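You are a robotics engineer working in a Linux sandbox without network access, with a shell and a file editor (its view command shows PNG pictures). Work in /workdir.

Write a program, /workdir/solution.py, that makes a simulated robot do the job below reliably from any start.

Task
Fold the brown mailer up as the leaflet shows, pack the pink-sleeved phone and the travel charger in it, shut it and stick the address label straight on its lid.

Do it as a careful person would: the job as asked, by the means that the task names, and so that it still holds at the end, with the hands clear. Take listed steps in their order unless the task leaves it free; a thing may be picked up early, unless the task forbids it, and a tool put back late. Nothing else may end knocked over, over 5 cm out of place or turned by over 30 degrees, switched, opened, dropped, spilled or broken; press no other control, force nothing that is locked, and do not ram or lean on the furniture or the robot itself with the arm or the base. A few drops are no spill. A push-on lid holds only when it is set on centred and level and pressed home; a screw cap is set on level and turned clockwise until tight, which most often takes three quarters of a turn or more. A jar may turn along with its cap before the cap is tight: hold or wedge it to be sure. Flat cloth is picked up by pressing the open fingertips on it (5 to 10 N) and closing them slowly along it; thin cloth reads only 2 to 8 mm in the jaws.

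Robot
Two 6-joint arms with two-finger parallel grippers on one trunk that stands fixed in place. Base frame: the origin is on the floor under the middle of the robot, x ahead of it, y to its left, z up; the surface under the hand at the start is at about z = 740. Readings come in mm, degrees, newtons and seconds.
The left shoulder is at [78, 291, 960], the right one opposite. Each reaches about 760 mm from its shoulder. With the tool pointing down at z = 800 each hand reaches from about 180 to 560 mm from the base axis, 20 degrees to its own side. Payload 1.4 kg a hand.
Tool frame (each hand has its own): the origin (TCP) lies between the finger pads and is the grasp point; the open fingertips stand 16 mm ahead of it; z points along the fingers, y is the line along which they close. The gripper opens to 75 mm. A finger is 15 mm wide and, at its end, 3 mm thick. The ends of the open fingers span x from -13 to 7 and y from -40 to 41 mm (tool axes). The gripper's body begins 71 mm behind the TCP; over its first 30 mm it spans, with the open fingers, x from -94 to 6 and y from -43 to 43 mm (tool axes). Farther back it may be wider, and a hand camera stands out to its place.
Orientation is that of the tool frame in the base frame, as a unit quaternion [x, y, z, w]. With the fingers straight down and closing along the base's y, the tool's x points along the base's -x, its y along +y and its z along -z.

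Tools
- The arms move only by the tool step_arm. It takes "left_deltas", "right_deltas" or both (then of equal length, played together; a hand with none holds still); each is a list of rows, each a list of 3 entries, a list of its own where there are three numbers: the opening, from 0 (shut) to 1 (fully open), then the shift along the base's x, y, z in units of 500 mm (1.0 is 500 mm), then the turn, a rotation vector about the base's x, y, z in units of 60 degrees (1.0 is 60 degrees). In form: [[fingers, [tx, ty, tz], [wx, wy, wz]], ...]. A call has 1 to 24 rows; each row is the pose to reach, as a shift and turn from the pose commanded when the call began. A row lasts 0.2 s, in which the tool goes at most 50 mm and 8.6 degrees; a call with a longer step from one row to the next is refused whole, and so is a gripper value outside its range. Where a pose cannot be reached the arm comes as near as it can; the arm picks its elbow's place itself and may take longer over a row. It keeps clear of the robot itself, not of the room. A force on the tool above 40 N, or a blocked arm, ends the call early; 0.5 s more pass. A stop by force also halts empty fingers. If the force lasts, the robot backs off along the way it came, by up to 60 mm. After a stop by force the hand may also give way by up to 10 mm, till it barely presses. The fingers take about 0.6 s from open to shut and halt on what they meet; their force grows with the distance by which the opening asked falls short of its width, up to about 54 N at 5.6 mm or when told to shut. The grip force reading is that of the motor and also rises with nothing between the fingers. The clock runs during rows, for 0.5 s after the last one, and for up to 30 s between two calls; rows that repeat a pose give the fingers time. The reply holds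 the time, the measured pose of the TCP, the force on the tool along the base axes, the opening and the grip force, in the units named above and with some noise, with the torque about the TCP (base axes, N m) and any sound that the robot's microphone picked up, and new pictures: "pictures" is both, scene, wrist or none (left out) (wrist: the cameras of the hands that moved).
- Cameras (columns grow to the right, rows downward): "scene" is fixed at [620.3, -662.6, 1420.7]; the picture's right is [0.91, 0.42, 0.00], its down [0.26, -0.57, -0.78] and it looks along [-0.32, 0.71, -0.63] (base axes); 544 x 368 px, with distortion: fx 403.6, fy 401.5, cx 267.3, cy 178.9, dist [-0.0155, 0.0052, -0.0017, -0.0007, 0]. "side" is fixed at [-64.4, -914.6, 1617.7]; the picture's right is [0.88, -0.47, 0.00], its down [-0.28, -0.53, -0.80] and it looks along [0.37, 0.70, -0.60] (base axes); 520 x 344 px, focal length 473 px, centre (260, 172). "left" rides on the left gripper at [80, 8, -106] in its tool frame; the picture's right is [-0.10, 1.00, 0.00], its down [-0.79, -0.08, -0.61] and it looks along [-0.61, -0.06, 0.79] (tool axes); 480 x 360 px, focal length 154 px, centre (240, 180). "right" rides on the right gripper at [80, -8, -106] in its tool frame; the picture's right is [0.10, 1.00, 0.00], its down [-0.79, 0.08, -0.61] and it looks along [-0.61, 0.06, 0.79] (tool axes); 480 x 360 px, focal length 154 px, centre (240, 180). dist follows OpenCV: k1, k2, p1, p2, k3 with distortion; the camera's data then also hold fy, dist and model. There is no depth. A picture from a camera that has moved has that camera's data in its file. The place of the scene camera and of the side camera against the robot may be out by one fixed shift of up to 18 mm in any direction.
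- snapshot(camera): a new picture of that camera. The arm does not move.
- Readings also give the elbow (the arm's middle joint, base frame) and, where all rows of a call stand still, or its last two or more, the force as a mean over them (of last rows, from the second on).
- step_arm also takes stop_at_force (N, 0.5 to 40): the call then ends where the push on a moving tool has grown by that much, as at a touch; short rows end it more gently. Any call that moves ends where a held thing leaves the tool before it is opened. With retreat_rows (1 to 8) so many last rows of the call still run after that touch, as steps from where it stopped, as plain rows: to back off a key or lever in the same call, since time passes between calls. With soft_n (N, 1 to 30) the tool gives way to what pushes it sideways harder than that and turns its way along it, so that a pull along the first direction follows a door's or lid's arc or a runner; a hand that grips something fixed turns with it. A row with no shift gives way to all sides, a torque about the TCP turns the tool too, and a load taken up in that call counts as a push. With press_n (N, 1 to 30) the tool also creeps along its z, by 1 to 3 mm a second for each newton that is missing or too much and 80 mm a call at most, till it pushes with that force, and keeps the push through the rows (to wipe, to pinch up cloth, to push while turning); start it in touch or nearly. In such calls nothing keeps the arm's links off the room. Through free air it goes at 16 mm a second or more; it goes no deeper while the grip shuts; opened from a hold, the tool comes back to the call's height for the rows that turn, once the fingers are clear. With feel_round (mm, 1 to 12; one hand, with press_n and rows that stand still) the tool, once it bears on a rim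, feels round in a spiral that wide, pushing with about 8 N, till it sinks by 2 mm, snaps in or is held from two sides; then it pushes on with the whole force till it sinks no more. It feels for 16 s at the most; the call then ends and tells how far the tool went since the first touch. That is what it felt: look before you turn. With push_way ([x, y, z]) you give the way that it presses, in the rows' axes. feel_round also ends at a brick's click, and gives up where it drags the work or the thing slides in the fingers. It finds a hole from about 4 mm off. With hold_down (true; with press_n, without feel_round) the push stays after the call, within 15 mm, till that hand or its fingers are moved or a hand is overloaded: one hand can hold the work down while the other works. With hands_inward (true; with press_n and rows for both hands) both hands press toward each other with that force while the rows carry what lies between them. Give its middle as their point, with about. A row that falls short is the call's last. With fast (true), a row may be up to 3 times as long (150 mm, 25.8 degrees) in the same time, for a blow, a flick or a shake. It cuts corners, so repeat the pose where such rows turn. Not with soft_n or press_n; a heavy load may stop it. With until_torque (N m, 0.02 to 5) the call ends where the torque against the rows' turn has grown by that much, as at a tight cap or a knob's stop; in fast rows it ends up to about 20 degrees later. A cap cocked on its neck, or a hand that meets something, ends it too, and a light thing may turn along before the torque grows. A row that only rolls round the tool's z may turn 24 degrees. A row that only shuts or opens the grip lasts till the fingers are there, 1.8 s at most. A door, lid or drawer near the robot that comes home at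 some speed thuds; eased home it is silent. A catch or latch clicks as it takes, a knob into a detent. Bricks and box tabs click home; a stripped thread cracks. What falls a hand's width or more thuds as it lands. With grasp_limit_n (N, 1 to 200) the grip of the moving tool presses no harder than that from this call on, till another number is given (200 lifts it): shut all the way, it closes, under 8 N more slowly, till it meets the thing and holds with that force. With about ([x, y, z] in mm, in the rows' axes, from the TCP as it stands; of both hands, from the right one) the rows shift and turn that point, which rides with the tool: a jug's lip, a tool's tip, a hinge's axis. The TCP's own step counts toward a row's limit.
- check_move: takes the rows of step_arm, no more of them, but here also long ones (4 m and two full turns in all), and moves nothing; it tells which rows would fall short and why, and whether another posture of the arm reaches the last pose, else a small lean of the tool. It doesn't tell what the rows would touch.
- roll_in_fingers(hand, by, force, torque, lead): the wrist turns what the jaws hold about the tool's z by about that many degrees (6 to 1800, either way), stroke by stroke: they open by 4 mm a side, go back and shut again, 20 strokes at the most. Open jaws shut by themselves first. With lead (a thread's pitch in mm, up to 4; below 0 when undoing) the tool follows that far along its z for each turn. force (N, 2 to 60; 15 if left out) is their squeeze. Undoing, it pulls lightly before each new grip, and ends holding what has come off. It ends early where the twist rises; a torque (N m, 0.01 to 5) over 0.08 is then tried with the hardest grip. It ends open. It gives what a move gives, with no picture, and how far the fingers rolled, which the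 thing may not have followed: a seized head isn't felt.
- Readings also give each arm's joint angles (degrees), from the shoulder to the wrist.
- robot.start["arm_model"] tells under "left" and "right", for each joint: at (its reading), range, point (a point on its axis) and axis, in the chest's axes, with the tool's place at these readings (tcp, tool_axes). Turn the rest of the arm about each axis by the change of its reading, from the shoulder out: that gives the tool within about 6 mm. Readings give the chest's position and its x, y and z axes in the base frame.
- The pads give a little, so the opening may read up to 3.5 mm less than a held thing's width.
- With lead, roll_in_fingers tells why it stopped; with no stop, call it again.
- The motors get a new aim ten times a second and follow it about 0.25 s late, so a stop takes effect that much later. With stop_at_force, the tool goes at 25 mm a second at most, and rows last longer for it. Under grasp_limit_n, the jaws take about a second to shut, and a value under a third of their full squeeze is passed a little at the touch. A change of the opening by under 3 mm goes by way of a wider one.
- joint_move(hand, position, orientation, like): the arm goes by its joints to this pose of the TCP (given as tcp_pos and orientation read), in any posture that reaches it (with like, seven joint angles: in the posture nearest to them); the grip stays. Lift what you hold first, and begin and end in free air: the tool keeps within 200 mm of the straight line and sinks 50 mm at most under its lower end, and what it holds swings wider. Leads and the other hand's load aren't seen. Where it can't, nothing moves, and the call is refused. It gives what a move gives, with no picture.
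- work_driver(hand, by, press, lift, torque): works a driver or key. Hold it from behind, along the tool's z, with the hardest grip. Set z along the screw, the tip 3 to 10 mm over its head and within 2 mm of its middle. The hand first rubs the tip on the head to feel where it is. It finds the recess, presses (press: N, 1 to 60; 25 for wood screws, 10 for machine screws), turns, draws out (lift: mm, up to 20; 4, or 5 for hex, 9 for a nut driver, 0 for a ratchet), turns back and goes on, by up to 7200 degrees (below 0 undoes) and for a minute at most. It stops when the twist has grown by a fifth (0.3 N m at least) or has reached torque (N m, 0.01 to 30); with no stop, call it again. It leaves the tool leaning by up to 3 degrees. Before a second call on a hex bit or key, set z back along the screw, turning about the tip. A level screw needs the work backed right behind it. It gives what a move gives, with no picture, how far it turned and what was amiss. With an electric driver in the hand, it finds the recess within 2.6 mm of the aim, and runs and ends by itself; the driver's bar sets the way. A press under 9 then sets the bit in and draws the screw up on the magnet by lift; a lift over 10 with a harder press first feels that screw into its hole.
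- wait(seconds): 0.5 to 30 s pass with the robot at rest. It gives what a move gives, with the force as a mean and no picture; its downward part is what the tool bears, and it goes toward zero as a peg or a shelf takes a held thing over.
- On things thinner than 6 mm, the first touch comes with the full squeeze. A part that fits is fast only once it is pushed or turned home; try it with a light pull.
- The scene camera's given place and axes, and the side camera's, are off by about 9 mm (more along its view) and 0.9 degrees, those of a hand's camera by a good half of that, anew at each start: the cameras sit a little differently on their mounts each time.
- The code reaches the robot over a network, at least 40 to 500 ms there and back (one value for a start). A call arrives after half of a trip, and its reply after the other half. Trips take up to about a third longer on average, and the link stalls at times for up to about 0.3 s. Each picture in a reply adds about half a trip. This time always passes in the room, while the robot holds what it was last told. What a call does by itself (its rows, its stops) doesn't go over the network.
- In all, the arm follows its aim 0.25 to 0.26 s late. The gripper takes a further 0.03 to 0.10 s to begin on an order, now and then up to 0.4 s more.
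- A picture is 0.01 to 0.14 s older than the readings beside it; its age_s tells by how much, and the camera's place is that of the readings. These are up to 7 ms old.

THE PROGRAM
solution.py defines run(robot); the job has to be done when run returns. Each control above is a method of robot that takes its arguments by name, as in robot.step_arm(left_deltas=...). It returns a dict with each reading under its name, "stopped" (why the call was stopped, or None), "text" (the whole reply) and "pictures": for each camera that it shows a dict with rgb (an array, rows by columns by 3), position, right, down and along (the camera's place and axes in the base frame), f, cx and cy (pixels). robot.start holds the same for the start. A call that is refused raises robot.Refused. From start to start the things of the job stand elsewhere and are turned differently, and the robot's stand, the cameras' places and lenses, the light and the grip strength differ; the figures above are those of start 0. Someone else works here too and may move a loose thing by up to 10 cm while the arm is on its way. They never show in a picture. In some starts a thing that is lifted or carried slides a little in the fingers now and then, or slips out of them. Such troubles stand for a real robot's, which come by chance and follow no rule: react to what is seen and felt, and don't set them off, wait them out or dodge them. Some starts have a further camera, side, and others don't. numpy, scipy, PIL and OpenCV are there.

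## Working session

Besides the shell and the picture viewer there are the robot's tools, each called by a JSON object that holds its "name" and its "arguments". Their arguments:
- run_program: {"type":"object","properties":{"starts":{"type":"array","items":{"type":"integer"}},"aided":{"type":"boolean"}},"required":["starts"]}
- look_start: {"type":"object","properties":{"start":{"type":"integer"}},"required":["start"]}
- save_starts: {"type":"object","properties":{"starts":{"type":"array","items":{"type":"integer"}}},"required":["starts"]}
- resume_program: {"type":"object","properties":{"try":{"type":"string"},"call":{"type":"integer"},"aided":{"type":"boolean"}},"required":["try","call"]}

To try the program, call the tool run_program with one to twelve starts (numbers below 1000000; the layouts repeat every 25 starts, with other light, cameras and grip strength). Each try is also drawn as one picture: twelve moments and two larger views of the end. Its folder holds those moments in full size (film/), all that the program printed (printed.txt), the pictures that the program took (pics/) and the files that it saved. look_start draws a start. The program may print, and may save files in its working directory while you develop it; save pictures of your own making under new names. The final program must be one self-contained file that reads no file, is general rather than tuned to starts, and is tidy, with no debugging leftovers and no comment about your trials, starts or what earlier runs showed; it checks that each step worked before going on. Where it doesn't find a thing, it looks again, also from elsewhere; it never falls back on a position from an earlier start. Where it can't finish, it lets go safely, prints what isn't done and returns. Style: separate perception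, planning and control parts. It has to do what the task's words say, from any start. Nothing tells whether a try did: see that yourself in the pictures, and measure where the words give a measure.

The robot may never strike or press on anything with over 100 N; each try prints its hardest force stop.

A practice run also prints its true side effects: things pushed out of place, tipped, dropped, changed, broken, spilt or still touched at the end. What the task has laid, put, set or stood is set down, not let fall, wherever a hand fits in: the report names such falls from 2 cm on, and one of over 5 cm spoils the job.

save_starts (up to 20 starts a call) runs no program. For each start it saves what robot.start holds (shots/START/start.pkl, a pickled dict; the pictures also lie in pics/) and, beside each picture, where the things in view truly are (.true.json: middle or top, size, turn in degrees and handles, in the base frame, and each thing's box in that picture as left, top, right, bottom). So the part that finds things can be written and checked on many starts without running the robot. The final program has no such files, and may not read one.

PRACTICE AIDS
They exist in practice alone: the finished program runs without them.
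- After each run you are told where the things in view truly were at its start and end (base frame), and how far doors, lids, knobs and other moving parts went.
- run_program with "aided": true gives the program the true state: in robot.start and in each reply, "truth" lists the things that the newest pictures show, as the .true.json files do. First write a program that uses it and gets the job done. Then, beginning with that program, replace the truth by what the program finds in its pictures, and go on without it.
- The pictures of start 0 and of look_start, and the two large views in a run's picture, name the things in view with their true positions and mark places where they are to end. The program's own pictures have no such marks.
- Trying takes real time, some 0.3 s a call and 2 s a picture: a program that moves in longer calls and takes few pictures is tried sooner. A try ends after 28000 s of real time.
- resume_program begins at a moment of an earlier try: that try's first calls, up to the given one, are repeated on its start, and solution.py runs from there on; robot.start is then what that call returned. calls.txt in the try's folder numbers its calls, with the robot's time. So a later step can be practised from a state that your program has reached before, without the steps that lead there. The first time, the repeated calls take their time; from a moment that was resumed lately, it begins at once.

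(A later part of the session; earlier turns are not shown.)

```bash
cd /workdir && cat src/00_head.py src/10_model.py src/30_arm.py
```

```text
"""Fold a roll-end mailer, pack a phone and a charger in it, shut it and label it.

Parts: geometry, models of the things, perception, arm control, planning, the job's steps.
Units are mm and degrees. Poses are 4x4 matrices. The mailer's own frame has its origin on the
table under the middle of the base, u toward its right side wall, v toward the lid, z up.
"""
import re
from collections import namedtuple
from contextlib import contextmanager, suppress
from itertools import chain

import cv2
import numpy as np
from scipy.optimize import least_squares
from scipy.spatial.transform import Rotation

# ============================================================================ geometry

TABLE_Z = 740.0
STAND_FRONT = 175.0         # the robot's own stand reaches this far ahead
HANDS = ("left", "right")
SIDE_HAND = {-1: "left", 1: "right"}


def sind(a):
    return np.sin(np.radians(a))


def cosd(a):
    return np.cos(np.radians(a))


def wrap(angle, period=360.0):
    return (angle + period / 2) % period - period / 2


def unit(v):
    v = np.asarray(v, float)
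    return v / np.maximum(np.linalg.norm(v, axis=-1, keepdims=True), 1e-12)


def turn(vector):
    """Pose that turns by a rotation vector."""
    pose = np.eye(4)
    pose[:3, :3] = cv2.Rodrigues(np.radians(np.asarray(vector, float)))[0]
    return pose


def turn_of(pose):
    return np.degrees(cv2.Rodrigues(np.ascontiguousarray(pose[:3, :3]))[0][:, 0])


def rx(a):
    return turn((a, 0, 0))


def ry(a):
    return turn((0, a, 0))


def rz(a):
    return turn((0, 0, a))


def shift(x, y, z):
    pose = np.eye(4)
    pose[:3, 3] = x, y, z
    return pose


def inv(pose):
    out = np.eye(4)
    out[:3, :3] = pose[:3, :3].T
    out[:3, 3] = -pose[:3, :3].T @ pose[:3, 3]
    return out


def apply(pose, points):
    return np.asarray(points, float) @ pose[:3, :3].T + pose[:3, 3]


def on_table(x, y, yaw):
    return shift(x, y, TABLE_Z) @ rz(yaw)


def yaw_of(pose):
    return np.degrees(np.arctan2(pose[1, 0], pose[0, 0]))


def rectangle(length, width, x=0.0, y=0.0):
    return np.array([(-1, -1, 0), (1, -1, 0), (1, 1, 0), (-1, 1, 0)]) * (length / 2, width / 2, 0) + (x, y, 0)


def nudge(error, about):
    """Pose change made of a shift error[:3] and a turn error[3:] about a point."""
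    return shift(*(about + error[:3])) @ turn(error[3:]) @ shift(*-about)


# ============================================================================ models of the things

CARD = 3.0
HALF_U, HALF_V = 98.2, 56.5
WALL, WALL_TOP, INNER = 58.1, 6.8, 56.5
EAR_U, WING_U = 94.8, 87.0
LID, TUCK = 109.6, 53.0
LID_TOP = 61.5              # height of the shut mailer
LABEL_U = 20.0              # the leaflet shows the label this far right of the lid's middle


class Panel:
    """One panel. In its frame x runs along its crease, y away from it, z out of its inner face."""

    def __init__(self, parent, origin, direction, outline, holes=()):
        self.parent = parent
        self.mount = shift(*origin, 0) @ rz(direction)
        outline = np.array(outline, float)
        if cv2.contourArea(outline.astype(np.float32), True) < 0:
            outline = outline[::-1]
        self.outline = np.c_[outline, np.zeros(len(outline))]
        self.hull = cv2.convexHull(outline.astype(np.float32))[:, 0].astype(float)
        self.holes = [np.c_[h, np.zeros(len(h))] for h in holes]
        points, normals = [], []
        for ring in [self.outline] + self.holes:
            for a, b in zip(ring, np.roll(ring, -1, axis=0)):
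                count = int(np.linalg.norm(b - a) / 5)
                for k in range(count):
                    points.append(a + (b - a) * (k + 1) / (count + 1))
                    normals.append(unit((b[1] - a[1], a[0] - b[0], 0)))
        self.points, self.normals = np.array(points), np.array(normals)

    def covers(self, points):
        edges, rays = np.roll(self.hull, -1, axis=0) - self.hull, points[:, None, :2] - self.hull
        return (edges[:, 0] * rays[..., 1] > edges[:, 1] * rays[..., 0]).all(1)


def mirrored(half):
    return list(half) + [(-x, y) for x, y in half[::-1]]


def build_panels():
    ear = [(3, 0), (4, 49), (7, 52), (39, 52), (54, 28), (56, 0)]
    wing = [(3.5, 0), (8, 12), (17, 24), (31, 36), (50, 48), (86, 48), (103.5, 0)]
    inner = [(55, 0), (51, INNER), (41, INNER), (39, INNER + 2.5), (21, INNER + 2.5), (19, INNER)]
    notch = [(11, WALL), (9.5, WALL - 5.5), (5.5, WALL - 9.5), (0.1, WALL - 11)]
    tuck = [(82, 0), (82, 33), (79.3, 43), (72, 50.3), (62, TUCK)]
    slots = [[(u - 2.3, v - 12), (u - 2.3, v + 12), (u + 2.3, v + 12), (u + 2.3, v - 12)]
             for u in (-91.4, 91.4) for v in (-30, 30)]
    panels = {
        "base": Panel(None, (0, 0), 0, mirrored([(HALF_U, -HALF_V), (HALF_U, HALF_V)]), slots),
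        "front": Panel("base", (0, -HALF_V), 180, mirrored([(EAR_U, 0), (EAR_U, WALL)] + notch)),
        "back": Panel("base", (0, HALF_V), 0, mirrored([(EAR_U, 0), (EAR_U, WALL)])),
        "lid": Panel("back", (0, WALL), 0, mirrored([(WING_U, 0), (WING_U, LID)])),
        "tuck": Panel("lid", (0, LID), 0, mirrored(tuck)),
    }
    for side in (-1, 1):
        def flap(parent, along, reach, outline):
            return Panel(parent, (along * reach, 0), -90 * along, [(-along * x, y) for x, y in outline])
        panels["front_ear", side] = flap("front", -side, EAR_U, ear)
        panels["back_ear", side] = flap("back", side, EAR_U, ear)
        panels["wing", side] = flap("lid", side, WING_U, wing)
        panels["outer", side] = Panel("base", (side * HALF_U, 0), -90 * side, mirrored([(58, 0), (58, WALL)]))
        panels["top", side] = Panel(("outer", side), (0, WALL), 0, mirrored([(55, 0), (55, WALL_TOP)]))
        panels["inner", side] = Panel(("top", side), (0, WALL_TOP), 0, mirrored(inner))
    return panels


PANELS = build_panels()


class Mailer:
    """Where the mailer lies (x, y, yaw) and how far each crease is folded."""

    def __init__(self, place, folds=None):
        self.place = np.array(place, float)
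        self.folds = {name: 0.0 for name in PANELS if name != "base"}
        self.folds.update(folds or {})

    def copy(self, folds=None):
        return Mailer(self.place, {**self.folds, **(folds or {})})

    @property
    def pose(self):
        return on_table(*self.place)

    def frames(self, base=None):
        """Pose of each panel, with the mailer's own frame at `base`."""
        frames = {"base": (self.pose if base is None else base) @ shift(0, 0, CARD / 2)}
        for name, angle in self.folds.items():
            frames[name] = frames[PANELS[name].parent] @ PANELS[name].mount @ rx(angle)
        return frames

    def outlines(self, base=None):
        return [apply(frame, PANELS[name].outline) for name, frame in self.frames(base).items()]


FLAT_BLANK = Mailer((0, 0, 0)).outlines(np.eye(4))

Kind = namedtuple("Kind", "name size foot colour")
PHONE = Kind("phone", (132, 57, 17), 0, "pink")
CHARGER = Kind("charger", (56, 38, 19), 0, "white")
LABEL = Kind("label", (60, 80, 0), 75, "white")
FEEDER_SIZE, FEEDER_BEHIND = (120, 118, 75), 43.0       # its middle lies this far behind the label's


class Thing:
    """A box-shaped thing that lies level at (x, y, yaw), with its underside `foot` above the table."""

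    def __init__(self, kind, place, foot=None):
        self.kind, self.place, self.folds = kind, np.array(place, float), {}
        self.foot = kind.foot if foot is None else foot

    def copy(self):
        return Thing(self.kind, self.place, self.foot)

    @property
    def pose(self):
        return on_table(*self.place) @ shift(0, 0, self.foot)

    def frames(self):
        return {"body": self.pose}

    def outline(self, margin=0.0):
        return apply(self.pose, rectangle(self.kind.size[0] + 2 * margin, self.kind.size[1] + 2 * margin))




# ============================================================================ arm control

JOINTS = [0, 1, 3, 4, 5, 6]                                     # the third reading is a fixed joint
COMPLIANCE = np.array([0.72, 0.72, 0.72, 5.4, 5.4, 5.4])        # motor control, degrees per N m
FLEX = np.array([0.05, 0.05, 0.05, 0.75, 0.75, 0.75])           # beyond the motor, degrees per N m
SAG = np.array([0.0, 0.13, 0.05, 0.9, 0.85, 0.0])               # the same under the gripper's own weight
FRICTION = np.array([0.18, 0.45, 0.42, 0.28, 0.3, 0.3])         # degrees by which a joint trails
TIP = shift(4.5, 0, 17.5)                                       # between the fingertips, in the tool frame
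OPEN = 75.0
FAST, BRISK, SLOW = 40.0, 15.0, 5.0                             # mm per row

Stop = namedtuple("Stop", "pose gap step push", defaults=(None, FAST, (0, 0, 0)))
Stop.__doc__ = "A fingertip pose to reach, the opening, the pace, and the force (N) to exert there."


class Trouble(Exception):
    """A step did not go as planned."""


class OutOfReach(Trouble):
    """A hand could not get to a pose."""


def raised(stop, height):
    return stop._replace(pose=shift(0, 0, height) @ stop.pose)


def backed(stop, distance):
    """The stop moved back along the fingers."""
    return stop._replace(pose=stop.pose @ shift(0, 0, -distance))


def blend(a, b, share):
    pose = turn(share * turn_of(b @ inv(a))) @ a
    pose[:3, 3] = a[:3, 3] + share * (b[:3, 3] - a[:3, 3])
    return pose


def difference(a, b):
    """Shift and turn that lead from pose b to pose a."""
    return np.concatenate([a[:3, 3] - b[:3, 3], turn_of(a @ inv(b))])


class Arm:
    """Kinematics of one arm, both as its motors read them and as calibrated."""

    SLACK = np.array([3.0] * 6 + [20, 20, 6, 0.4, 1.2, 1.5] + [5, 5, 6, 0.5, 0.4, 0.4])

    def __init__(self, hand, start):
        model = start["arm_model"][hand]
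        chest = shift(*start["chest position"])
        chest[:3, :3] = Rotation.from_matrix(np.transpose(start["chest axes"])).as_matrix()
        self.hand = hand
        self.zero = np.array(model["at"])[JOINTS]
        self.limits = np.array(model["range"])[JOINTS].T
        self.points = apply(chest, np.array(model["point"])[JOINTS])
        self.axes = unit(np.array(model["axis"])[JOINTS]) @ chest[:3, :3].T
        self.tool = shift(*model["tcp"])
        self.tool[:3, :3] = Rotation.from_matrix(np.transpose(model["tool_axes"])).as_matrix()
        self.tool = chest @ self.tool
        self.set_errors(np.zeros(18))

    def set_errors(self, errors):
        """Joint offsets, the error of the arm's foot and that of the camera's mount."""
        self.errors = errors
        self.foot = nudge(errors[6:12], self.points[0])
        self.mount = nudge(errors[12:], np.zeros(3))

    def chain(self, q):
        """Tool pose as read, with each joint's place and axis."""
        pose, points, axes = np.eye(4), np.empty((6, 3)), np.empty((6, 3))
        for k in range(6):
            points[k], axes[k] = pose[:3, :3] @ self.points[k] + pose[:3, 3], pose[:3, :3] @ self.axes[k]
            step = turn(self.axes[k] * (q[k] - self.zero[k]))
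            step[:3, 3] = self.points[k] - step[:3, :3] @ self.points[k]
            pose = pose @ step
        return pose @ self.tool, points, axes

    def levers(self, q):
        """Joint torques (N m) per newton on the fingertip, one row for each joint."""
        pose, points, axes = self.chain(q)
        return np.cross(axes, (pose @ TIP)[:3, 3] - points) / 1000

    def tip(self, q, load=0.0):
        """True fingertip pose at these motor angles, with `load` as outer torques on the joints."""
        pose, points, axes = self.chain(q)
        weight = np.cross(axes, apply(pose, (0, 0, -80)) - points)[:, 2] * -0.008
        return self.foot @ self.chain(q + self.errors[:6] + SAG * weight + FLEX * load)[0] @ TIP

    def camera(self, q, read, load=0.0):
        """True pose of the hand's camera, given its pose as read."""
        return self.tip(q, load) @ inv(self.chain(q)[0] @ TIP) @ read @ self.mount

    def solve(self, goal, q, forward=None):
        """Motor angles near q that give this fingertip pose, and how far they miss it."""
        forward = forward or self.tip
        for _ in range(25):
            miss = difference(goal, forward(q))
            if np.abs(miss).max() < 0.05:
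                break
            pose, points, axes = self.chain(q)
            slope = np.vstack([np.radians(np.cross(axes, (pose @ TIP)[:3, 3] - points)).T, axes.T])
            change = np.linalg.solve(slope.T @ slope + 0.002 * np.eye(6), slope.T @ miss)
            q = np.clip(q + change * min(1, 30 / np.abs(change).max()), *self.limits)
        return q, np.abs(miss).max()

    def reach(self, goal, q):
        """Like solve, but with the wrist free to turn the other way round."""
        seeds = [q] + [np.r_[q[:3], 30, 90, roll] for roll in (-90, 0, 90)]
        for seed in seeds:
            found, miss = self.solve(goal, seed)
            if miss < 1:
                break
        return found, miss

    def calibrate(self, sightings, fingertips):
        """Fit the errors to camera poses found in pictures and to the fingertips seen in them.

        A sighting is (motor angles, camera pose as read, view with the pose found, its covariance).
        """
        q, read, view, _ = sightings[0]
        nominal = inv(self.chain(q)[0]) @ read
        floor = np.diag([0.6 ** 2] * 3 + [0.2 ** 2] * 3)
        weights = [np.linalg.cholesky(np.linalg.inv(cover + floor)).T for *_, cover in sightings]

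        def misses(errors):
            self.set_errors(errors)
            out = []
            for (q, read, view, _), weight in zip(sightings, weights):
                change = view.pose @ inv(self.camera(q, read))
                out.append(weight @ np.concatenate([apply(change, view.pivot) - view.pivot, turn_of(change)]))
            return np.array(out)

        def residuals(errors):
            seen = misses(errors).ravel()
            tips = (view.project(SEEN_FINGERTIPS, nominal @ self.mount) - fingertips) / 0.5
            return np.concatenate([seen, tips.ravel(), errors / self.SLACK])

        errors = self.errors
        for loss in ("soft_l1", "cauchy"):
            errors = least_squares(residuals, errors, loss=loss, f_scale=2.0, x_scale=self.SLACK, ftol=1e-4).x
        return np.sqrt(np.mean(misses(errors) ** 2, axis=1))


class Hand:
    """What one arm was told and what it reads."""

    def __init__(self, name, start):
        self.name, self.arm = name, Arm(name, start)
        self.read(start)
        self.opening = self.gap
        self.forget_aim()

    def read(self, reply):
        pose = shift(*reply[f"{self.name}_tcp_pos"])
        pose[:3, :3] = Rotation.from_quat(reply[f"{self.name}_orientation"]).as_matrix()
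        q = np.array(reply[f"{self.name}_joint angles"])[JOINTS]
        self.q = self.arm.solve(pose @ TIP, q, lambda a: self.arm.chain(a)[0] @ TIP)[0]
        self.gap = reply[f"{self.name}_finger_gap"]

    def forget_aim(self):
        """Take the motors' aim to be where they stand, which is only roughly so."""
        self.aim, self.plan, self.lead, self.trim = self.q.copy(), self.q.copy(), np.zeros(6), np.zeros(6)
        self.goal, self.push, self.astray = self.arm.tip(self.q), np.zeros(3), True

    @property
    def load(self):
        """Outer torques on the joints."""
        return (self.q - self.aim + FRICTION * self.lead + self.trim) / COMPLIANCE

    @property
    def pose(self):
        return self.arm.tip(self.q, self.load)

    @property
    def place(self):
        return self.pose[:3, 3]

    @property
    def lag(self):
        return np.linalg.norm(self.place - self.goal[:3, 3])

    @property
    def force(self):
        """Force that the fingertip exerts, from how far the joints trail their aim."""
        weight = COMPLIANCE / FRICTION
        return -np.linalg.lstsq(self.arm.levers(self.q) * weight[:, None], self.load * weight, rcond=None)[0]

    def rows(self, stops):
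        """Aims and openings, row by row, that lead through these stops."""
        rows, goal, push, plan, lead, opening = [], self.goal, self.push, self.plan, self.lead, self.opening
        if any(stop.step >= FAST for stop in stops):
            self.trim = np.zeros(6)
        for stop in stops:
            way = difference(stop.pose, goal)
            travel = np.linalg.norm(way[:3]) + 4 * np.linalg.norm(stop.push - push)
            count = int(max(1, np.ceil(travel / stop.step), np.ceil(np.linalg.norm(way[3:]) / 7)))
            for share in np.arange(1, count + 1) / count:
                force = push + share * (stop.push - push)
                torque = self.arm.levers(plan) @ force
                q, miss = self.arm.solve(blend(goal, stop.pose, share), plan, lambda a: self.arm.tip(a, -torque))
                if miss > 3:
                    raise Trouble(f"the {self.name} hand cannot reach {np.round(stop.pose[:3, 3])}")
                lead, plan = np.clip(lead + (q - plan) / 0.1, -1, 1), q
                aim = np.clip(q + FRICTION * lead + self.trim + COMPLIANCE * torque, *self.arm.limits)
                gap = opening if stop.gap is None else opening + share * (stop.gap - opening)
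                strain = np.linalg.norm(difference(self.arm.chain(aim)[0], self.arm.chain(q)[0])[:3])
                straining = strain > 75 and np.linalg.norm(stop.push) > np.linalg.norm(push)
                rows += self.bridge(rows[-1][0] if rows else self.aim, aim, gap, SLOW if straining else 48)
            goal, push, opening = stop.pose, np.array(stop.push, float), rows[-1][1]
        return rows, (goal, push, plan, lead)

    def bridge(self, last, aim, gap, stride):
        """Rows that lead from one aim to the next in steps that the robot accepts."""
        leap = difference(self.arm.chain(aim)[0], self.arm.chain(last)[0])
        parts = int(max(np.linalg.norm(leap[:3]) / stride, np.linalg.norm(leap[3:]) / 8.3)) + 1
        return [(last + (aim - last) * (k + 1) / parts, gap) for k in range(parts)]

    def resume(self, rows):
        """Rows that take up these again after a halt, which put the motors' aim where they stand."""
        self.aim, self.astray = self.q.copy(), True
        return self.bridge(self.aim, *rows[0], SLOW) + rows[1:]

    def deltas(self, rows):
        start = self.arm.chain(self.aim)[0]
        ways = [difference(self.arm.chain(aim)[0], start) for aim, _ in rows]
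        return [[float(np.clip(gap / OPEN, 0, 1)), (way[:3] / 500).tolist(), (way[3:] / 60).tolist()]
                for way, (_, gap) in zip(ways, rows)]


class Rig:
    """Both hands and the cameras."""

    def __init__(self, robot):
        self.robot = robot
        self.hands = {name: Hand(name, robot.start) for name in HANDS}
        self.clicks = 0

    def __getitem__(self, name):
        return self.hands[name]

    def _take(self, reply):
        for hand in self.hands.values():
            hand.read(reply)
        self.clicks += reply["text"].count("click")
        return reply

    def move(self, paths, carrying=False):
        """Lead each hand named in `paths` through its stop or list of stops."""
        plans = {name: self[name].rows([s] if isinstance(s, Stop) else s) for name, s in paths.items()}
        tracks = {name: rows for name, (rows, _) in plans.items()}
        while tracks:
            tracks = self._play(tracks, carrying)
        for name, (_, end) in plans.items():
            hand = self[name]
            hand.goal, hand.push, hand.plan, hand.lead = end

    def _play(self, tracks, carrying):
        """Run as many rows as one call takes and return the rest.

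        Both arms halt when something leaves the fingers. That is trouble only while carrying.
        """
        count = min(24, max(map(len, tracks.values())))
        part = {name: (rows + rows[-1:] * count)[:count] for name, rows in tracks.items()}
        try:
            reply = self._take(self.robot.step_arm(**{f"{name}_deltas": self[name].deltas(rows) for name, rows in part.items()}))
        except self.robot.Refused as refusal:
            raise Trouble(f"a move was refused: {refusal}") from refusal
        for name, rows in part.items():
            self[name].aim, self[name].opening = rows[-1]
        lost = re.search(r"row (\d+).*held thing left", reply["text"])
        if lost and not carrying:
            rest = {name: rows[int(lost.group(1)):] or rows[-1:] for name, rows in tracks.items()}
            return {name: hand.resume(rest.get(name, [(hand.aim, hand.opening)])) for name, hand in self.hands.items()}
        if reply["stopped"] or "short" in reply["text"] or "reach" in reply["text"]:
            for name in HANDS if reply["stopped"] else part:
                self[name].forget_aim()
            raise Trouble(reply["stopped"]) if reply["stopped"] else OutOfReach("a hand fell short of its goal")
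        return {name: rows[count:] for name, rows in tracks.items() if rows[count:]}

    def anchor(self, name):
        """In free air: give the motors an aim that is known exactly."""
        hand = self[name]
        pose = hand.arm.chain(hand.q)[0]
        with suppress(self.robot.Refused):
            reply = self.robot.joint_move(hand=name, position=pose[:3, 3].tolist(),
                                          orientation=Rotation.from_matrix(pose[:3, :3]).as_quat().tolist())
            hand.forget_aim()
            hand.astray = False
            self._take(reply)

    def settle(self, *names, within=1.2):
        """In free air: make up for what the joints' friction left undone."""
        for _ in range(3):
            off = [self[name] for name in names if self[name].lag > within]
            for hand in off:
                short = hand.plan - hand.q
                onward = (hand.aim - hand.q) * np.sign(short) > 0.6 * FRICTION
                needed = np.abs(short) > 0.06
                hand.trim = np.where(needed, np.where(onward, hand.trim + short, 0), hand.trim)
                hand.lead = np.where(needed & ~onward, np.sign(short), hand.lead)
            if off:
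                self.move({hand.name: Stop(hand.goal, step=SLOW) for hand in off})

    def look(self, name):
        """A new picture of one camera, or None if the robot has no such camera."""
        try:
            picture = self.robot.snapshot(camera=name)["pictures"][name]
        except self.robot.Refused:
            return None
        view = View(name, picture)
        if name in HANDS:
            hand = self[name]
            view.read, view.q = view.pose, hand.q
            view.pose = hand.arm.camera(hand.q, view.read, hand.load)
            view.pivot, view.slack = hand.place, np.array([1.2] * 3 + [0.3] * 3)
        return view
```

```bash
cd /workdir && cat src/40_plan.py src/50_bench.py src/dev.py
```

```text
# ============================================================================ planning

UPRIGHT = np.array([[0, -1, 0, 0], [-1, 0, 0, 0], [0, 0, -1, 0], [0, 0, 0, 1.0]])
FINGER = 4.0                # half the thickness of the shut fingertips
FACING_ROBOT = -90.0        # the mailer's yaw with its front wall toward the robot
CARRY_HEIGHT = 95.0         # of the fingertips, to take a thing over the walls
SHOULDERS = np.array([(78, 291), (78, -291)])


def stance(side, u, v, z, heading=0.0, pitch=0.0, roll=0.0, finger=0.0):
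    """Fingertip pose in the mailer's frame, given as for its right side and mirrored for the left.

    Upright, the fingers point down and close along u, with the camera toward the front. Roll leans
    the hand outward, pitch leans it to the front, heading turns it so that it looks inward.
    The point given lies `finger` mm from the middle toward the outer finger.
    """
    return (shift(side * u, v, z) @ rz(side * heading) @ rx(pitch) @ ry(side * roll)
            @ shift(-side * finger, 0, 0) @ UPRIGHT)


def label_stance(v, z, gap, lean, heading, pitch):
    """Fingertip pose that leans toward -v and has the tip of its lower finger at (v, z)."""
    return shift(0, v, z) @ rx(lean) @ shift(0, gap / 2, 0) @ stance(1, 0, 0, 0, heading, pitch)


LABEL_TURNS = [(25, 90, 0), (20, 90, 0), (25, -90, 0), (16, 90, 0), (25, -90, -15), (16, -90, -15)]


def turns_of(pose):
    """Heading, pitch and roll (see stance) of a hand turned this way from upright."""
    return Rotation.from_matrix(pose[:3, :3]).as_euler("ZXY", degrees=True)


LOOKOUTS = [(340, 210, 14), (420, 320, 14), (300, 340, 0), (470, 170, 20)]      # x, distance to the side, pitch
CALIBRATION_STANCES = [        # u, v, z, heading, pitch, roll
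    (170, 20, 90, 10, -5, 45), (90, 70, 60, -10, -10, 40), (30, -10, 80, 0, 20, 5), (70, -60, 60, 55, 15, 10),
    (120, -20, 70, 85, -15, -10), (100, -90, 70, 35, 20, 35), (130, -40, 120, -15, 10, 0),
]


def work_line(feeder, room=300, ahead=np.inf):
    """The y at which the mailer is folded: in the middle, but with room for a hand between it and the feeder.

    Only that part of the feeder counts which is less than `ahead` from the robot.
    """
    corners = apply(feeder, rectangle(*FEEDER_SIZE[:2]))
    rim = np.linspace(corners, np.roll(corners, 1, axis=0)).reshape(-1, 3)
    return np.max(rim[rim[:, 0] < ahead, 1] + room, initial=-10)


class Swing:
    """A spot on a panel's outer face (right side of the mailer) as one crease is folded."""

    def __init__(self, panel, x, y, crease, folds=None):
        self.panel, self.spot, self.crease, self.folds = panel, shift(x, y, -CARD / 2), crease, folds or {}

    def frame(self, angle):
        """The spot's frame: y points away from the panel's crease, z the way that it folds."""
        return Mailer((0, 0, 0), {**self.folds, self.crease: angle}).frames(np.eye(4))[self.panel] @ self.spot

    def point(self, angle, out=0.0, behind=0.0):
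        return apply(self.frame(angle), (0, out, -behind))

    def behind(self, angle, turns, depth, clear=0.0):
        """Where the shut fingertips are when they reach `depth` past this spot of an edge and bear on the panel."""
        frame, axis = self.frame(angle), -stance(1, 0, 0, 0, *turns)[:3, 2]
        normal = frame[:3, 2]
        axis = unit(axis - min(0, axis @ normal) * normal)
        return frame[:3, 3] - depth * axis - (FINGER + clear) * unit(normal - (normal @ axis) * axis)

    def force(self, angle, inward, onward):
        return self.frame(angle)[:3, :3] @ (0, -inward, onward)


def rest_angle(fold):
    """Where a crease springs back to after it was folded this far."""
    return max(0.0, 0.56 * (fold - 8))


def sweep(start, end, step=10.0):
    return np.linspace(start, end, int(np.ceil(abs(end - start) / step)) + 1)


SIDE_CREASES = ("outer", "top", "inner")


def side_folds(total):
    """The three creases of a side wall once its inner panel has turned by `total` in all."""
    return np.clip(total - np.array([0, 90, 180]), 0, 90)


def inner_spot(x, y, folds):
    """A spot on the right inner wall, with the side's three creases folded this far."""
    return Swing(("inner", 1), x, y, ("outer", 1), {(name, 1): fold for name, fold in zip(SIDE_CREASES, folds)})


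def span_to_wall(tip, outer, roll):
    """The opening at which the outer finger meets the right outer wall while the inner one has its tip here."""
    face = np.outer(np.linspace(0, WALL, 30), (cosd(outer), sind(outer))) + (HALF_U + 2, CARD / 2) - tip[::2]
    across, along = (face @ [[cosd(roll), sind(roll)], [-sind(roll), cosd(roll)]]).T
    return across[along >= min(0, along[-1])].max()


TUCK_SPOT = 36.0            # how far from its crease the fingertip bears on the tuck flap
LID_MOMENT, TUCK_MOMENT = 200.0, 185.0      # N mm at which these creases give way


def tuck_force(lid, tuck, lid_share, tuck_share):
    """Force along and onto the tuck flap that bends the lid's crease and its own by these shares of their strength."""
    onto = tuck_share * TUCK_MOMENT / TUCK_SPOT
    along = (lid_share * LID_MOMENT - onto * (TUCK_SPOT + LID * cosd(tuck))) / (LID * sind(tuck))
    return np.array([0, np.clip(along, -0.6 * onto, 0.6 * onto), onto])


BLANK_MIDDLE = np.array([0.0, 53.0, 0.0])       # the flat blank turns in the least room about this point
SEATS = np.array([(152, -63, 1, -1), (152, 63, 1, 1), (105, 119, 1, 0.35), (87.5, 224, 0.8, 0.6), (0, -109, 0, -1)])
SEAT_PAIRS = [(0, 1), (0, 2), (0, 3), (1, 4), (2, 4), (3, 4)]


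def seat_pose(side, place, seat, out=0.0):
    """Pose of the shut fingertips on the table in a corner of the blank, or this far out of it."""
    x, y, _ = apply(on_table(*place), (*(seat[:2] + out * unit(seat[2:])), 0))
    return on_table(x, y, FACING_ROBOT) @ stance(side, 0, 0, 0, -48, 8)


class Slide:
    """A way for the flat blank, in small stages, past all that must stay put and within both hands' reach.

    The hands lead the blank in a cage: one fingertip in each of two opposite corners of its outline.
    The right hand stays `margin` clear of the feeder.
    """

    CAGES = [(SEATS[a] * (s, 1, s, 1), SEATS[b] * (-s, 1, -s, 1))[::order]
             for a, b in SEAT_PAIRS for s in (-1, 1) for order in (-1, 1)]

    def __init__(self, table, feeder, start, goal, margin):
        self.danger = ramp(table.room, 30, 0) ** 2
        self.within = [(np.linalg.norm(GRID - shoulder, axis=-1) < 494) & (GRID[..., 0] > max(table.edge + 15, 295))
                       for shoulder in SHOULDERS]
        corners, heel = apply(feeder, rectangle(*FEEDER_SIZE[:2])), 95 * seat_pose(1, start, SEATS[0])[:3, 0]
        self.within[1] &= ~footprint([corners + share * heel for share in (0, 0.5, 1)], margin)
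        short = wrap(goal[2] - start[2])
        angles = [short] + [short - np.copysign(360, short)] * int(abs(short) > 130)
        self.places = min((self._way(start, goal, angle) for angle in angles), key=lambda way: way[0])[1]

    def _fits(self, cage, yaw):
        """Where the blank's middle may lie for the hands to reach this cage."""
        tips = [apply(rz(yaw), (*seat[:2], 0) - BLANK_MIDDLE)[:2] for seat in cage]
        left, right = (np.roll(area, -np.round(tip / CELL).astype(int), (0, 1)) for area, tip in zip(self.within, tips))
        return left & right & (tips[0][1] - tips[1][1] > 170)

    def _way(self, start, goal, angle):
        first, last = (cells(apply(on_table(*place), BLANK_MIDDLE)) for place in (start, goal))
        aside = np.sum(((GRID - GRID[tuple(last)] + (12, 0)) / (70, 200)) ** 2, axis=-1)
        steps = np.array([(i, j) for i in range(-5, 6) for j in range(-5, 6)])
        yaws = start[2] + np.linspace(0, angle, int(max(abs(angle) / 10, np.abs(first - last).max() / 4)) + 2)
        costs = [np.full(aside.shape, 1e6)]
        costs[0][tuple(first)] = 0
        for before, yaw in zip(yaws, yaws[1:]):
            held = np.any([self._fits(cage, before) & self._fits(cage, yaw) for cage in self.CAGES], axis=0)
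            risk = cv2.filter2D(self.danger, -1, stencil([o - BLANK_MIDDLE for o in FLAT_BLANK], yaw))
            costs.append(cv2.erode(costs[-1], np.ones((11, 11))) + 1 + aside + 3000 * risk
                         + 10 * cv2.blur(1.0 - held, (7, 7)))
        way = [last]
        for cost in costs[-2::-1]:
            way.append(min(way[-1] + steps, key=lambda cell: cost[tuple(cell)] + 0.004 * np.sum((cell - way[-1]) ** 2)))
        places = [(*(GRID[tuple(cell)] - apply(rz(yaw), BLANK_MIDDLE)[:2]), yaw) for cell, yaw in zip(way[::-1], yaws)]
        return costs[-1][tuple(last)], np.array([start] + places[1:-1] + [(*goal[:2], yaws[-1])])

    def swept(self, margin):
        """The cells that the blank or a fingertip comes near."""
        tips = [seat_pose(1, place, seat * (side, 1, side, 1), 6) for place in self.places for seat in SEATS for side in (-1, 1)]
        return (footprint([outline for place in self.places for outline in Mailer(place).outlines()], margin)
                | footprint([apply(tip, rectangle(4, 4)) for tip in tips], margin + 24))

    def first_stroke(self):
        """The cage in which the blank gets farthest, and the places that it passes."""
        def stages(cage):
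            fits = [self._fits(cage, p[2])[tuple(cells(apply(on_table(*p), BLANK_MIDDLE)))] for p in self.places]
            return (fits + [False]).index(False)

        cage = max(self.CAGES, key=stages)
        return cage, self.places[:stages(cage)]


def stations(table, feeder):
    """The mailer's place for each part of the work: where the hands reach it and have room."""
    line = work_line(feeder)
    x = next((x for x in (400, 392, 385) if table.room[paint(Mailer((x, line, -80)).outlines()) > 0].min() > 12), 378)
    y = max(min(line, 45), line - 53)
    return {"front": (max(x, table.edge + 78), line, -80), "back": (min(x, 388), line, -100),
            "ears": (400 - max(0, y - 50) / 15, y, -90 + np.clip((y - 45) / 8, 0, 9)),
            "sides": (400, max(line, work_line(feeder, 322, 430)), -90), "packing": (400, 20, -65), "lid": (404, 20, -90)}


def grasps(kind, leans=((5, 0),)):
    """Fingertip poses, in a thing's own frame, that take it across its width from either end."""
    return [rz(end) @ stance(-1, 0, 0, kind.size[2] - 11, 90, pitch, roll) for pitch, roll in leans for end in (0, 180)]


LEANS = sorted(((pitch, roll) for pitch in (5, 20, 35, 50) for roll in (0, -12, 12, -24, 24)), key=lambda l: l[0] + 3 * abs(l[1]))


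def parking_places(table, taken, thing):
    """Places clear of the `taken` cells where the left hand can leave a thing, the handiest first."""
    free = ((table.room > 16) & (GRID[..., 0] > table.edge + 12) & ~taken).astype(np.float32)
    span = np.linalg.norm(GRID - SHOULDERS[0], axis=-1)
    cost = np.abs(span - 350) + 0.3 * np.abs(GRID[..., 1] - thing.place[1]) + 2 * np.maximum(90 - table.room, 0)
    places = []
    for yaw in range(-180, 0, 15):
        crowded = 1 - cv2.filter2D(free, -1, stencil([rectangle(thing.kind.size[0] + 8, 84)], yaw))
        total = cost + 5000 * crowded + 1e4 * (GRID[..., 1] < 100)
        places.append((total.min() + abs(yaw + 135) / 3, (*GRID[np.unravel_index(total.argmin(), total.shape)], yaw)))
    return [place for _, place in sorted(places)]


def footprint(polygons, margin):
    return cv2.distanceTransform((paint(polygons) == 0).astype(np.uint8), cv2.DIST_L2, 5) * CELL <= margin


# ============================================================================ the bench

class Bench:
    """What is known about the things, how to find them, and how to get a hand about among them."""

    def __init__(self, robot):
        self.rig = Rig(robot)
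        self.mailer = Mailer((400, 0, FACING_ROBOT))
        self.things = {}
        self.barred = []        # fingertip poses below which the left hand turned out not to reach
        self.table = self.feeder = self.scene_pose = None

    def at(self, side, *where, gap=None, step=FAST, push=(0, 0, 0), **turns):
        """A stop for the hand on this side, given in the mailer's frame (see stance)."""
        pose = self.mailer.pose
        force = pose[:3, :3] @ (side * push[0], push[1], push[2])
        return Stop(pose @ stance(side, *where, **turns), gap, step, force)

    def router(self, side, gap=None):
        hand, other = self.rig[SIDE_HAND[side]], self.rig[SIDE_HAND[-side]]
        slabs = [Slab(frame, PANELS[name].outline, CARD) for name, frame in self.mailer.frames().items()]
        if self.feeder is not None:
            slabs.append(block(self.feeder @ shift(0, -12, 0), FEEDER_SIZE[0], FEEDER_SIZE[1] + 24, FEEDER_SIZE[2]))
        return Router(hand, other, slabs, max(hand.gap, gap or 0), rz(FACING_ROBOT)[:3, :3] * (side, 1, 1))

    def travel(self, side, stop, *then, **options):
        """Bring a hand to a stop through free air, round whatever is in the way, and on through further stops."""
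        if self.rig[SIDE_HAND[side]].astray:
            self.rig.anchor(SIDE_HAND[side])
        router = self.router(side, stop.gap)
        way = [stop._replace(pose=pose) for pose in router.route(stop.pose)]
        if router.lack > 3: print('   tight route', side, round(router.lack)) #dev
        self.rig.move({SIDE_HAND[side]: way + list(then)}, **options)

    def leeway(self, side, poses):
        """Degrees that the joints have to spare in these fingertip poses; less if the robot's stand is near."""
        hand = self.rig[SIDE_HAND[side]]
        q, least = hand.plan, np.inf
        for pose in poses:
            q, miss = hand.arm.reach(pose, q)
            if miss > 1:
                return -np.inf
            centres, radii = balls(hand.arm, q, OPEN)
            least = min(least, np.abs(q - hand.arm.limits).min(), np.min(ROBOT_STAND.distance(centres) - radii) + 8)
        return least

    def park(self, *sides, y=None):
        """Bring hands to where they see the mailer and are out of its way, as it lies or once it lies at y."""
        y = np.clip(self.mailer.place[1] if y is None else y, -60, 170)
        for side in sides:
            pose = on_table(400, y, FACING_ROBOT) @ stance(side, 210, -40, 150, 10, 5, 10)
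            hand = self.rig[SIDE_HAND[side]]
            if hand.astray or np.abs(difference(pose, hand.goal)).max() > 20:
                self.travel(side, Stop(pose))

    def back_off(self):
        """After trouble: let go of the card and draw both hands back, up and apart."""
        def let_go(side, here):
            return [here] + [here._replace(gap=max(self.rig[SIDE_HAND[side]].gap, 26))] * 2

        def withdraw(side, here):
            return backed(here, 30)

        def part(side, here):
            return here._replace(pose=shift(0, -25 * side, 50) @ here.pose)

        for stage in (let_go, withdraw, part):
            for side, name in SIDE_HAND.items():
                with suppress(Trouble):
                    self.rig.move({name: stage(side, Stop(self.rig[name].pose, None, BRISK))})
        for name in HANDS:
            self.rig.anchor(name)

    def lookouts(self, side):
        """Views of one hand's half of the table from one place after another."""
        for x, out, pitch in LOOKOUTS:
            self.travel(side, Stop(on_table(x, 0, FACING_ROBOT) @ stance(side, out, 0, 240, 0, pitch), OPEN))
            yield self.rig.look(SIDE_HAND[side])

    def search(self, kind, views=()):
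        """Find the phone, the charger or the label in these views, or else from the lookouts."""
        side = 1 if kind is LABEL else -1
        for view in chain(views, self.lookouts(side), self.lookouts(-side)):
            fit = find_thing(view, kind)
            if fit:
                self.things[kind] = fit.model
                print('   found', kind.name, fit.model.place, fit.inliers, round(fit.score, 2)) #dev
                return fit.model
        raise Trouble(f"the {kind.name} is nowhere to be seen")

    def search_mailer(self):
        """Find the mailer wherever it lies: with the fixed camera, or else from the lookouts."""
        scene = self.rig.look("scene")
        if self.scene_pose is not None:
            scene.pose, scene.slack = self.scene_pose, scene.slack / 10
        for view in chain([scene], self.lookouts(-1), self.lookouts(1)):
            fit = find_mailer(view, self.mailer)
            if fit:
                self.mailer = fit.model
                print('   found mailer', view.name, fit.model.place, fit.inliers) #dev
                return
        raise Trouble("the mailer is nowhere to be seen")

    def inspect(self, *choices):
        """Look at the mailer from both sides: where it lies, and which of each list of folds it shows."""
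        for _ in range(3):
            self.park(-1, 1)
            views = [self.rig.look(name) for name in HANDS]
            fit = read_mailer(views, self.mailer, choices)
            tell_fit(self, fit) #dev
            if fit.inliers > 90 and fit.share > 0.7:
                self.mailer = fit.model
                return views
            self.search_mailer()
        raise Trouble("the mailer does not look as it should")

    def note_feeder(self, label):
        self.feeder = on_table(*label.place) @ shift(0, FEEDER_BEHIND, 0)

    def survey(self):
        """Find the things, learn each arm's errors from its views of the flat blank, and map the table."""
        x, out, pitch = LOOKOUTS[0]
        self.rig.move({name: Stop(on_table(x, 0, FACING_ROBOT) @ stance(side, out, 0, 240, 0, pitch), OPEN)
                       for side, name in SIDE_HAND.items()})
        for _ in range(3):
            self.search_mailer()
            views = self.calibrate(1) + self.calibrate(-1)
            self.centre_on_arms(views)
            high = [next(self.lookouts(side)) for side in SIDE_HAND]
            fits = [Fit([view], self.mailer, (10, 10, 3)) for view in high]
            print('   check', [(f.model.place - self.mailer.place, f.inliers) for f in fits]) #dev
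            if all(fit.inliers > 80 and np.abs(fit.model.place - self.mailer.place).max() < 5 for fit in fits):
                break
        else:
            raise Trouble("the arms' views of the blank do not agree")
        self.note_feeder(self.search(LABEL, high[1:]))
        goods = [self.search(kind, high[:1]) for kind in (PHONE, CHARGER)]
        scene = self.rig.look("scene")
        if align(scene, self.mailer) is not None:
            self.scene_pose = scene.pose
            views.append(scene)
        self.table = Table(views + high, self.mailer, goods)

    def calibrate(self, side):
        """Learn one arm's errors from its views of the flat blank; returns those views."""
        hand, sightings = self.rig[SIDE_HAND[side]], []

        def sight(view):
            covariance = align(view, self.mailer) if view.name == hand.name else None
            if covariance is not None:
                sightings.append((view.q, view.read, view, covariance))
            return view

        overviews = map(sight, self.lookouts(side))
        if self.feeder is None:
            self.note_feeder(self.search(LABEL, overviews))
        else:
            next(overviews)
        middle = on_table(400, np.clip(work_line(self.feeder), -40, 50), FACING_ROBOT)
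        for where in CALIBRATION_STANCES:
            self.travel(side, Stop(middle @ stance(side, *where), OPEN))
            sight(self.rig.look(hand.name))
        views = [view for _, _, view, _ in sightings]
        if len(views) >= 5:
            misses = hand.arm.calibrate(sightings, find_fingertips(views))
            hand.goal = hand.arm.tip(hand.plan)
            print('   misses', misses, hand.arm.errors) #dev
        self.travel(side, Stop(on_table(340, 0, FACING_ROBOT) @ stance(side, 210, 0, 240, 0, 14)))
        return views

    def centre_on_arms(self, views):
        """Shift all that is known so that the arms, not the fixed camera, stand where they are said to."""
        offset = np.mean([hand.arm.errors[6:8] for hand in self.rig.hands.values()], axis=0)
        back = shift(*-offset, 0)
        self.mailer.place[:2] -= offset
        self.feeder = back @ self.feeder
        for hand in self.rig.hands.values():
            hand.arm.set_errors(hand.arm.errors - np.r_[np.zeros(6), offset, np.zeros(10)])
            hand.goal = back @ hand.goal
        for view in views:
            view.pose = back @ view.pose


import pickle, base64, zlib, time
np.set_printoptions(precision=1,suppress=True,linewidth=200)
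QUIET=()
import builtins,sys as _sys
def print(*a,**k):
    if 'DRY' in globals(): return builtins.print(*a)
    with open('log.txt','a') as f: builtins.print(*a,file=f)
    if str(a[0]).startswith(('trying','Traceback','calls','could not','done')): builtins.print(' '.join(map(str,a))[-330:])
class Spy:
    def __init__(s,robot):
        s.r=robot;s.start=robot.start;s.Refused=robot.Refused;s.log=[];s.truth={};s.n=N0;s.tag='';s.rig=None;s.shown={};s.all=False;s.note('start',{},robot.start)
    def note(s,f,k,o):
        for t in (o.get('truth') or []): s.truth[t['name']]=t;t['n']=s.n
        s.log.append(dict(f=f,n=s.n,tag=s.tag,o=o))
    def __getattr__(s,f):
        def call(**k):
            s.n+=1;o=getattr(s.r,f)(**k);s.note(f,k,o)
            extra=[l for l in o['text'].split('\n') if l and not l.startswith(('stops so','t:','left_','right_','chest','left joints','right joints','truth','picture'))]
            if extra and f!='snapshot': print('  #%d'%s.n,f,' / '.join(extra)[:220])
            return o
        return call
    def box(s):
        b=s.truth['brown mailer'];return [*b['centre'][:2],b['yaw']]
    def angles(s):
        sh=lambda n:''.join(w[0] for w in n.split()[2:]) if n!='brown mailer lid' else 'lid'
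        b=s.truth.get('brown mailer',{})
        w='%.0f,%.0f,%.0f %.0f t%s '%(*b['centre'],b['yaw'],b.get('tilt'));old=s.shown.get('box');s.shown['box']=w
        return (w if w!=old else '')+' '.join('%s=%.0f'%(sh(n),t['now']) for n,t in s.truth.items() if 'now' in t and t.get('n')==s.n and (s.all and abs(t['now'])>2 or abs(t['now']-s.shown.get(n,0))>1.5) and not s.shown.update({n:t['now']}))
def checkpoint(job,name):
    r=job.rig.robot;job.rig.robot=None
    def plain(x):
        if isinstance(x,Kind): return ('@K',x.name)
        if isinstance(x,dict): return {plain(k):plain(v) for k,v in x.items()}
        if isinstance(x,Table): return ('@','Table',dict(x.__dict__,room=np.minimum(x.room,255).astype(np.uint8)))
        if type(x).__module__==Rig.__module__ and hasattr(x,'__dict__') and not isinstance(x,tuple): return ('@',type(x).__name__,plain(x.__dict__))
        return x
    pickle.dump(dict(n=r.n,job=plain(job),truth=r.truth),open(f'cp_{name}.pkl','wb'));job.rig.robot=r
    print('CP',name,r.n)
def restore(spy,state=None):
    def build(x):
        if isinstance(x,dict): return {build(k):build(v) for k,v in x.items()}
        if isinstance(x,tuple) and len(x)==2 and isinstance(x[0],str) and x[0]=='@K': return globals()[x[1].upper()]
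        if isinstance(x,tuple) and len(x)==3 and isinstance(x[0],str) and x[0]=='@':
            o=object.__new__(globals()[x[1]]);o.__dict__.update(build(x[2]));return o
        return x
    d=pickle.loads(state or zlib.decompress(base64.b64decode(STATE)));job=build(d['job']);job.rig.robot=spy;spy.truth=d['truth']
    job.rig.clicks=0
    for h in job.rig.hands.values(): h.astray=True
    if getattr(job,'table',None): job.table.room=job.table.room.astype(np.float32)
    if not hasattr(job,'feeder'): t=spy.truth['label feeder'];job.feeder=on_table(*t['centre'][:2],t['yaw']);job.things={};job.table=None
    return job
def tell(job,tag,*names,pic=None):
    r=job.rig.robot;r.tag=tag
    if QUIET and tag not in QUIET: return
    r.all=bool(pic)
    if pic: [r.snapshot(camera=c) for c in pic.split()]
    B=inv(job.mailer.pose);s=tag
    for h in names:
        H=job.rig[h];s+=f' {h[0]}{apply(B,H.place)} e{B[:3,:3]@(H.place-H.goal[:3,3])} F{B[:3,:3]@H.force} g{H.gap:.0f}'
    x=''
    for sd in ('left','right'):
        o,p,q=[r.truth.get(f'brown mailer {sd} {n}',{}).get('now',0) for n in ('outer wall','wall top','inner wall')]
        if o+p+q>230 and names and names[0]==sd and tag in ('squeezed','eased','open','p5','p18'): x+=' TAB u%.2f z%.2f'%(98.2+58.1*cosd(o)+6.8*cosd(o+p)+59*cosd(o+p+q),1.5+58.1*sind(o)+6.8*sind(o+p)+59*sind(o+p+q))
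    print(' '.join(s.replace('[ ','[').split()),'|',r.angles()+x)
    r.log[-1]['tips']={h:(job.rig[h].pose,job.rig[h].gap) for h in HANDS}
NAMES={'front':'front wall','back':'back wall','lid':'lid','tuck':'tuck flap'}
for sd,w in SIDE_HAND.items(): NAMES.update({('front_ear',sd):w+' front ear',('back_ear',sd):w+' back ear',('wing',sd):w+' lid wing',('outer',sd):w+' outer wall',('top',sd):w+' wall top',('inner',sd):w+' inner wall'})
def tell_fit(job,fit):
    r=job.rig.robot;m=fit.model;s='FIT#%d %s in%d sh%.2f fo%.2f '%(r.n,m.place,fit.inliers,fit.share,fit.found);r.log[-1]['fit']=(m.place.copy(),dict(m.folds),job.mailer.place.copy(),dict(job.mailer.folds))
    if r.truth: s+='d%s '%(m.place-r.box())
    for k,a in m.folds.items():
        t=r.truth.get('brown mailer '+NAMES[k],{}).get('now',a)
        if abs(a-t)>4 or abs(a-job.mailer.folds[k])>7: s+='%s=%.0f(%.0f) '%(''.join(w[0] for w in NAMES[k].split()),a,t)
    print(' '.join(s.split()))
def steps(job,first,last=99):
    for k,(name,step) in enumerate(Job.STEPS):
        if first<=k<=last: print('==',name,'t=%.0f'%(time.time()-T0));ok=any(job.attempt(name,step) for _ in range(2));assert ok;checkpoint(job,str(k))
T0=time.time()
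def cheat(job):
    job.mailer.place[:]=job.rig.robot.box()
def sync(job,*hands):
    if 'DRY' in globals(): return
    for h in hands or HANDS: job.rig.anchor(h)
    job.rig.robot.snapshot(camera='scene');cheat(job)
def run(robot):
    global STATE,N0
    if STATES: q=np.r_[np.array(robot.start['left_joint angles'])[JOINTS],np.array(robot.start['right_joint angles'])[JOINTS]];STATE,N0,_=min(STATES,key=lambda s:np.abs(q-s[2]).sum())
    spy=Spy(robot);t=time.time()
    try: experiment(restore(spy) if STATE else Job(spy),spy)
    except Exception:
        import traceback;e=_sys.exc_info();print('Traceback',*[f'{f.name}:{f.lineno}' for f in traceback.extract_tb(e[2])],repr(e[1]))
    pickle.dump(spy.log,open('log.pkl','wb'));print('calls',spy.n,'real %.0f'%(time.time()-t))
```

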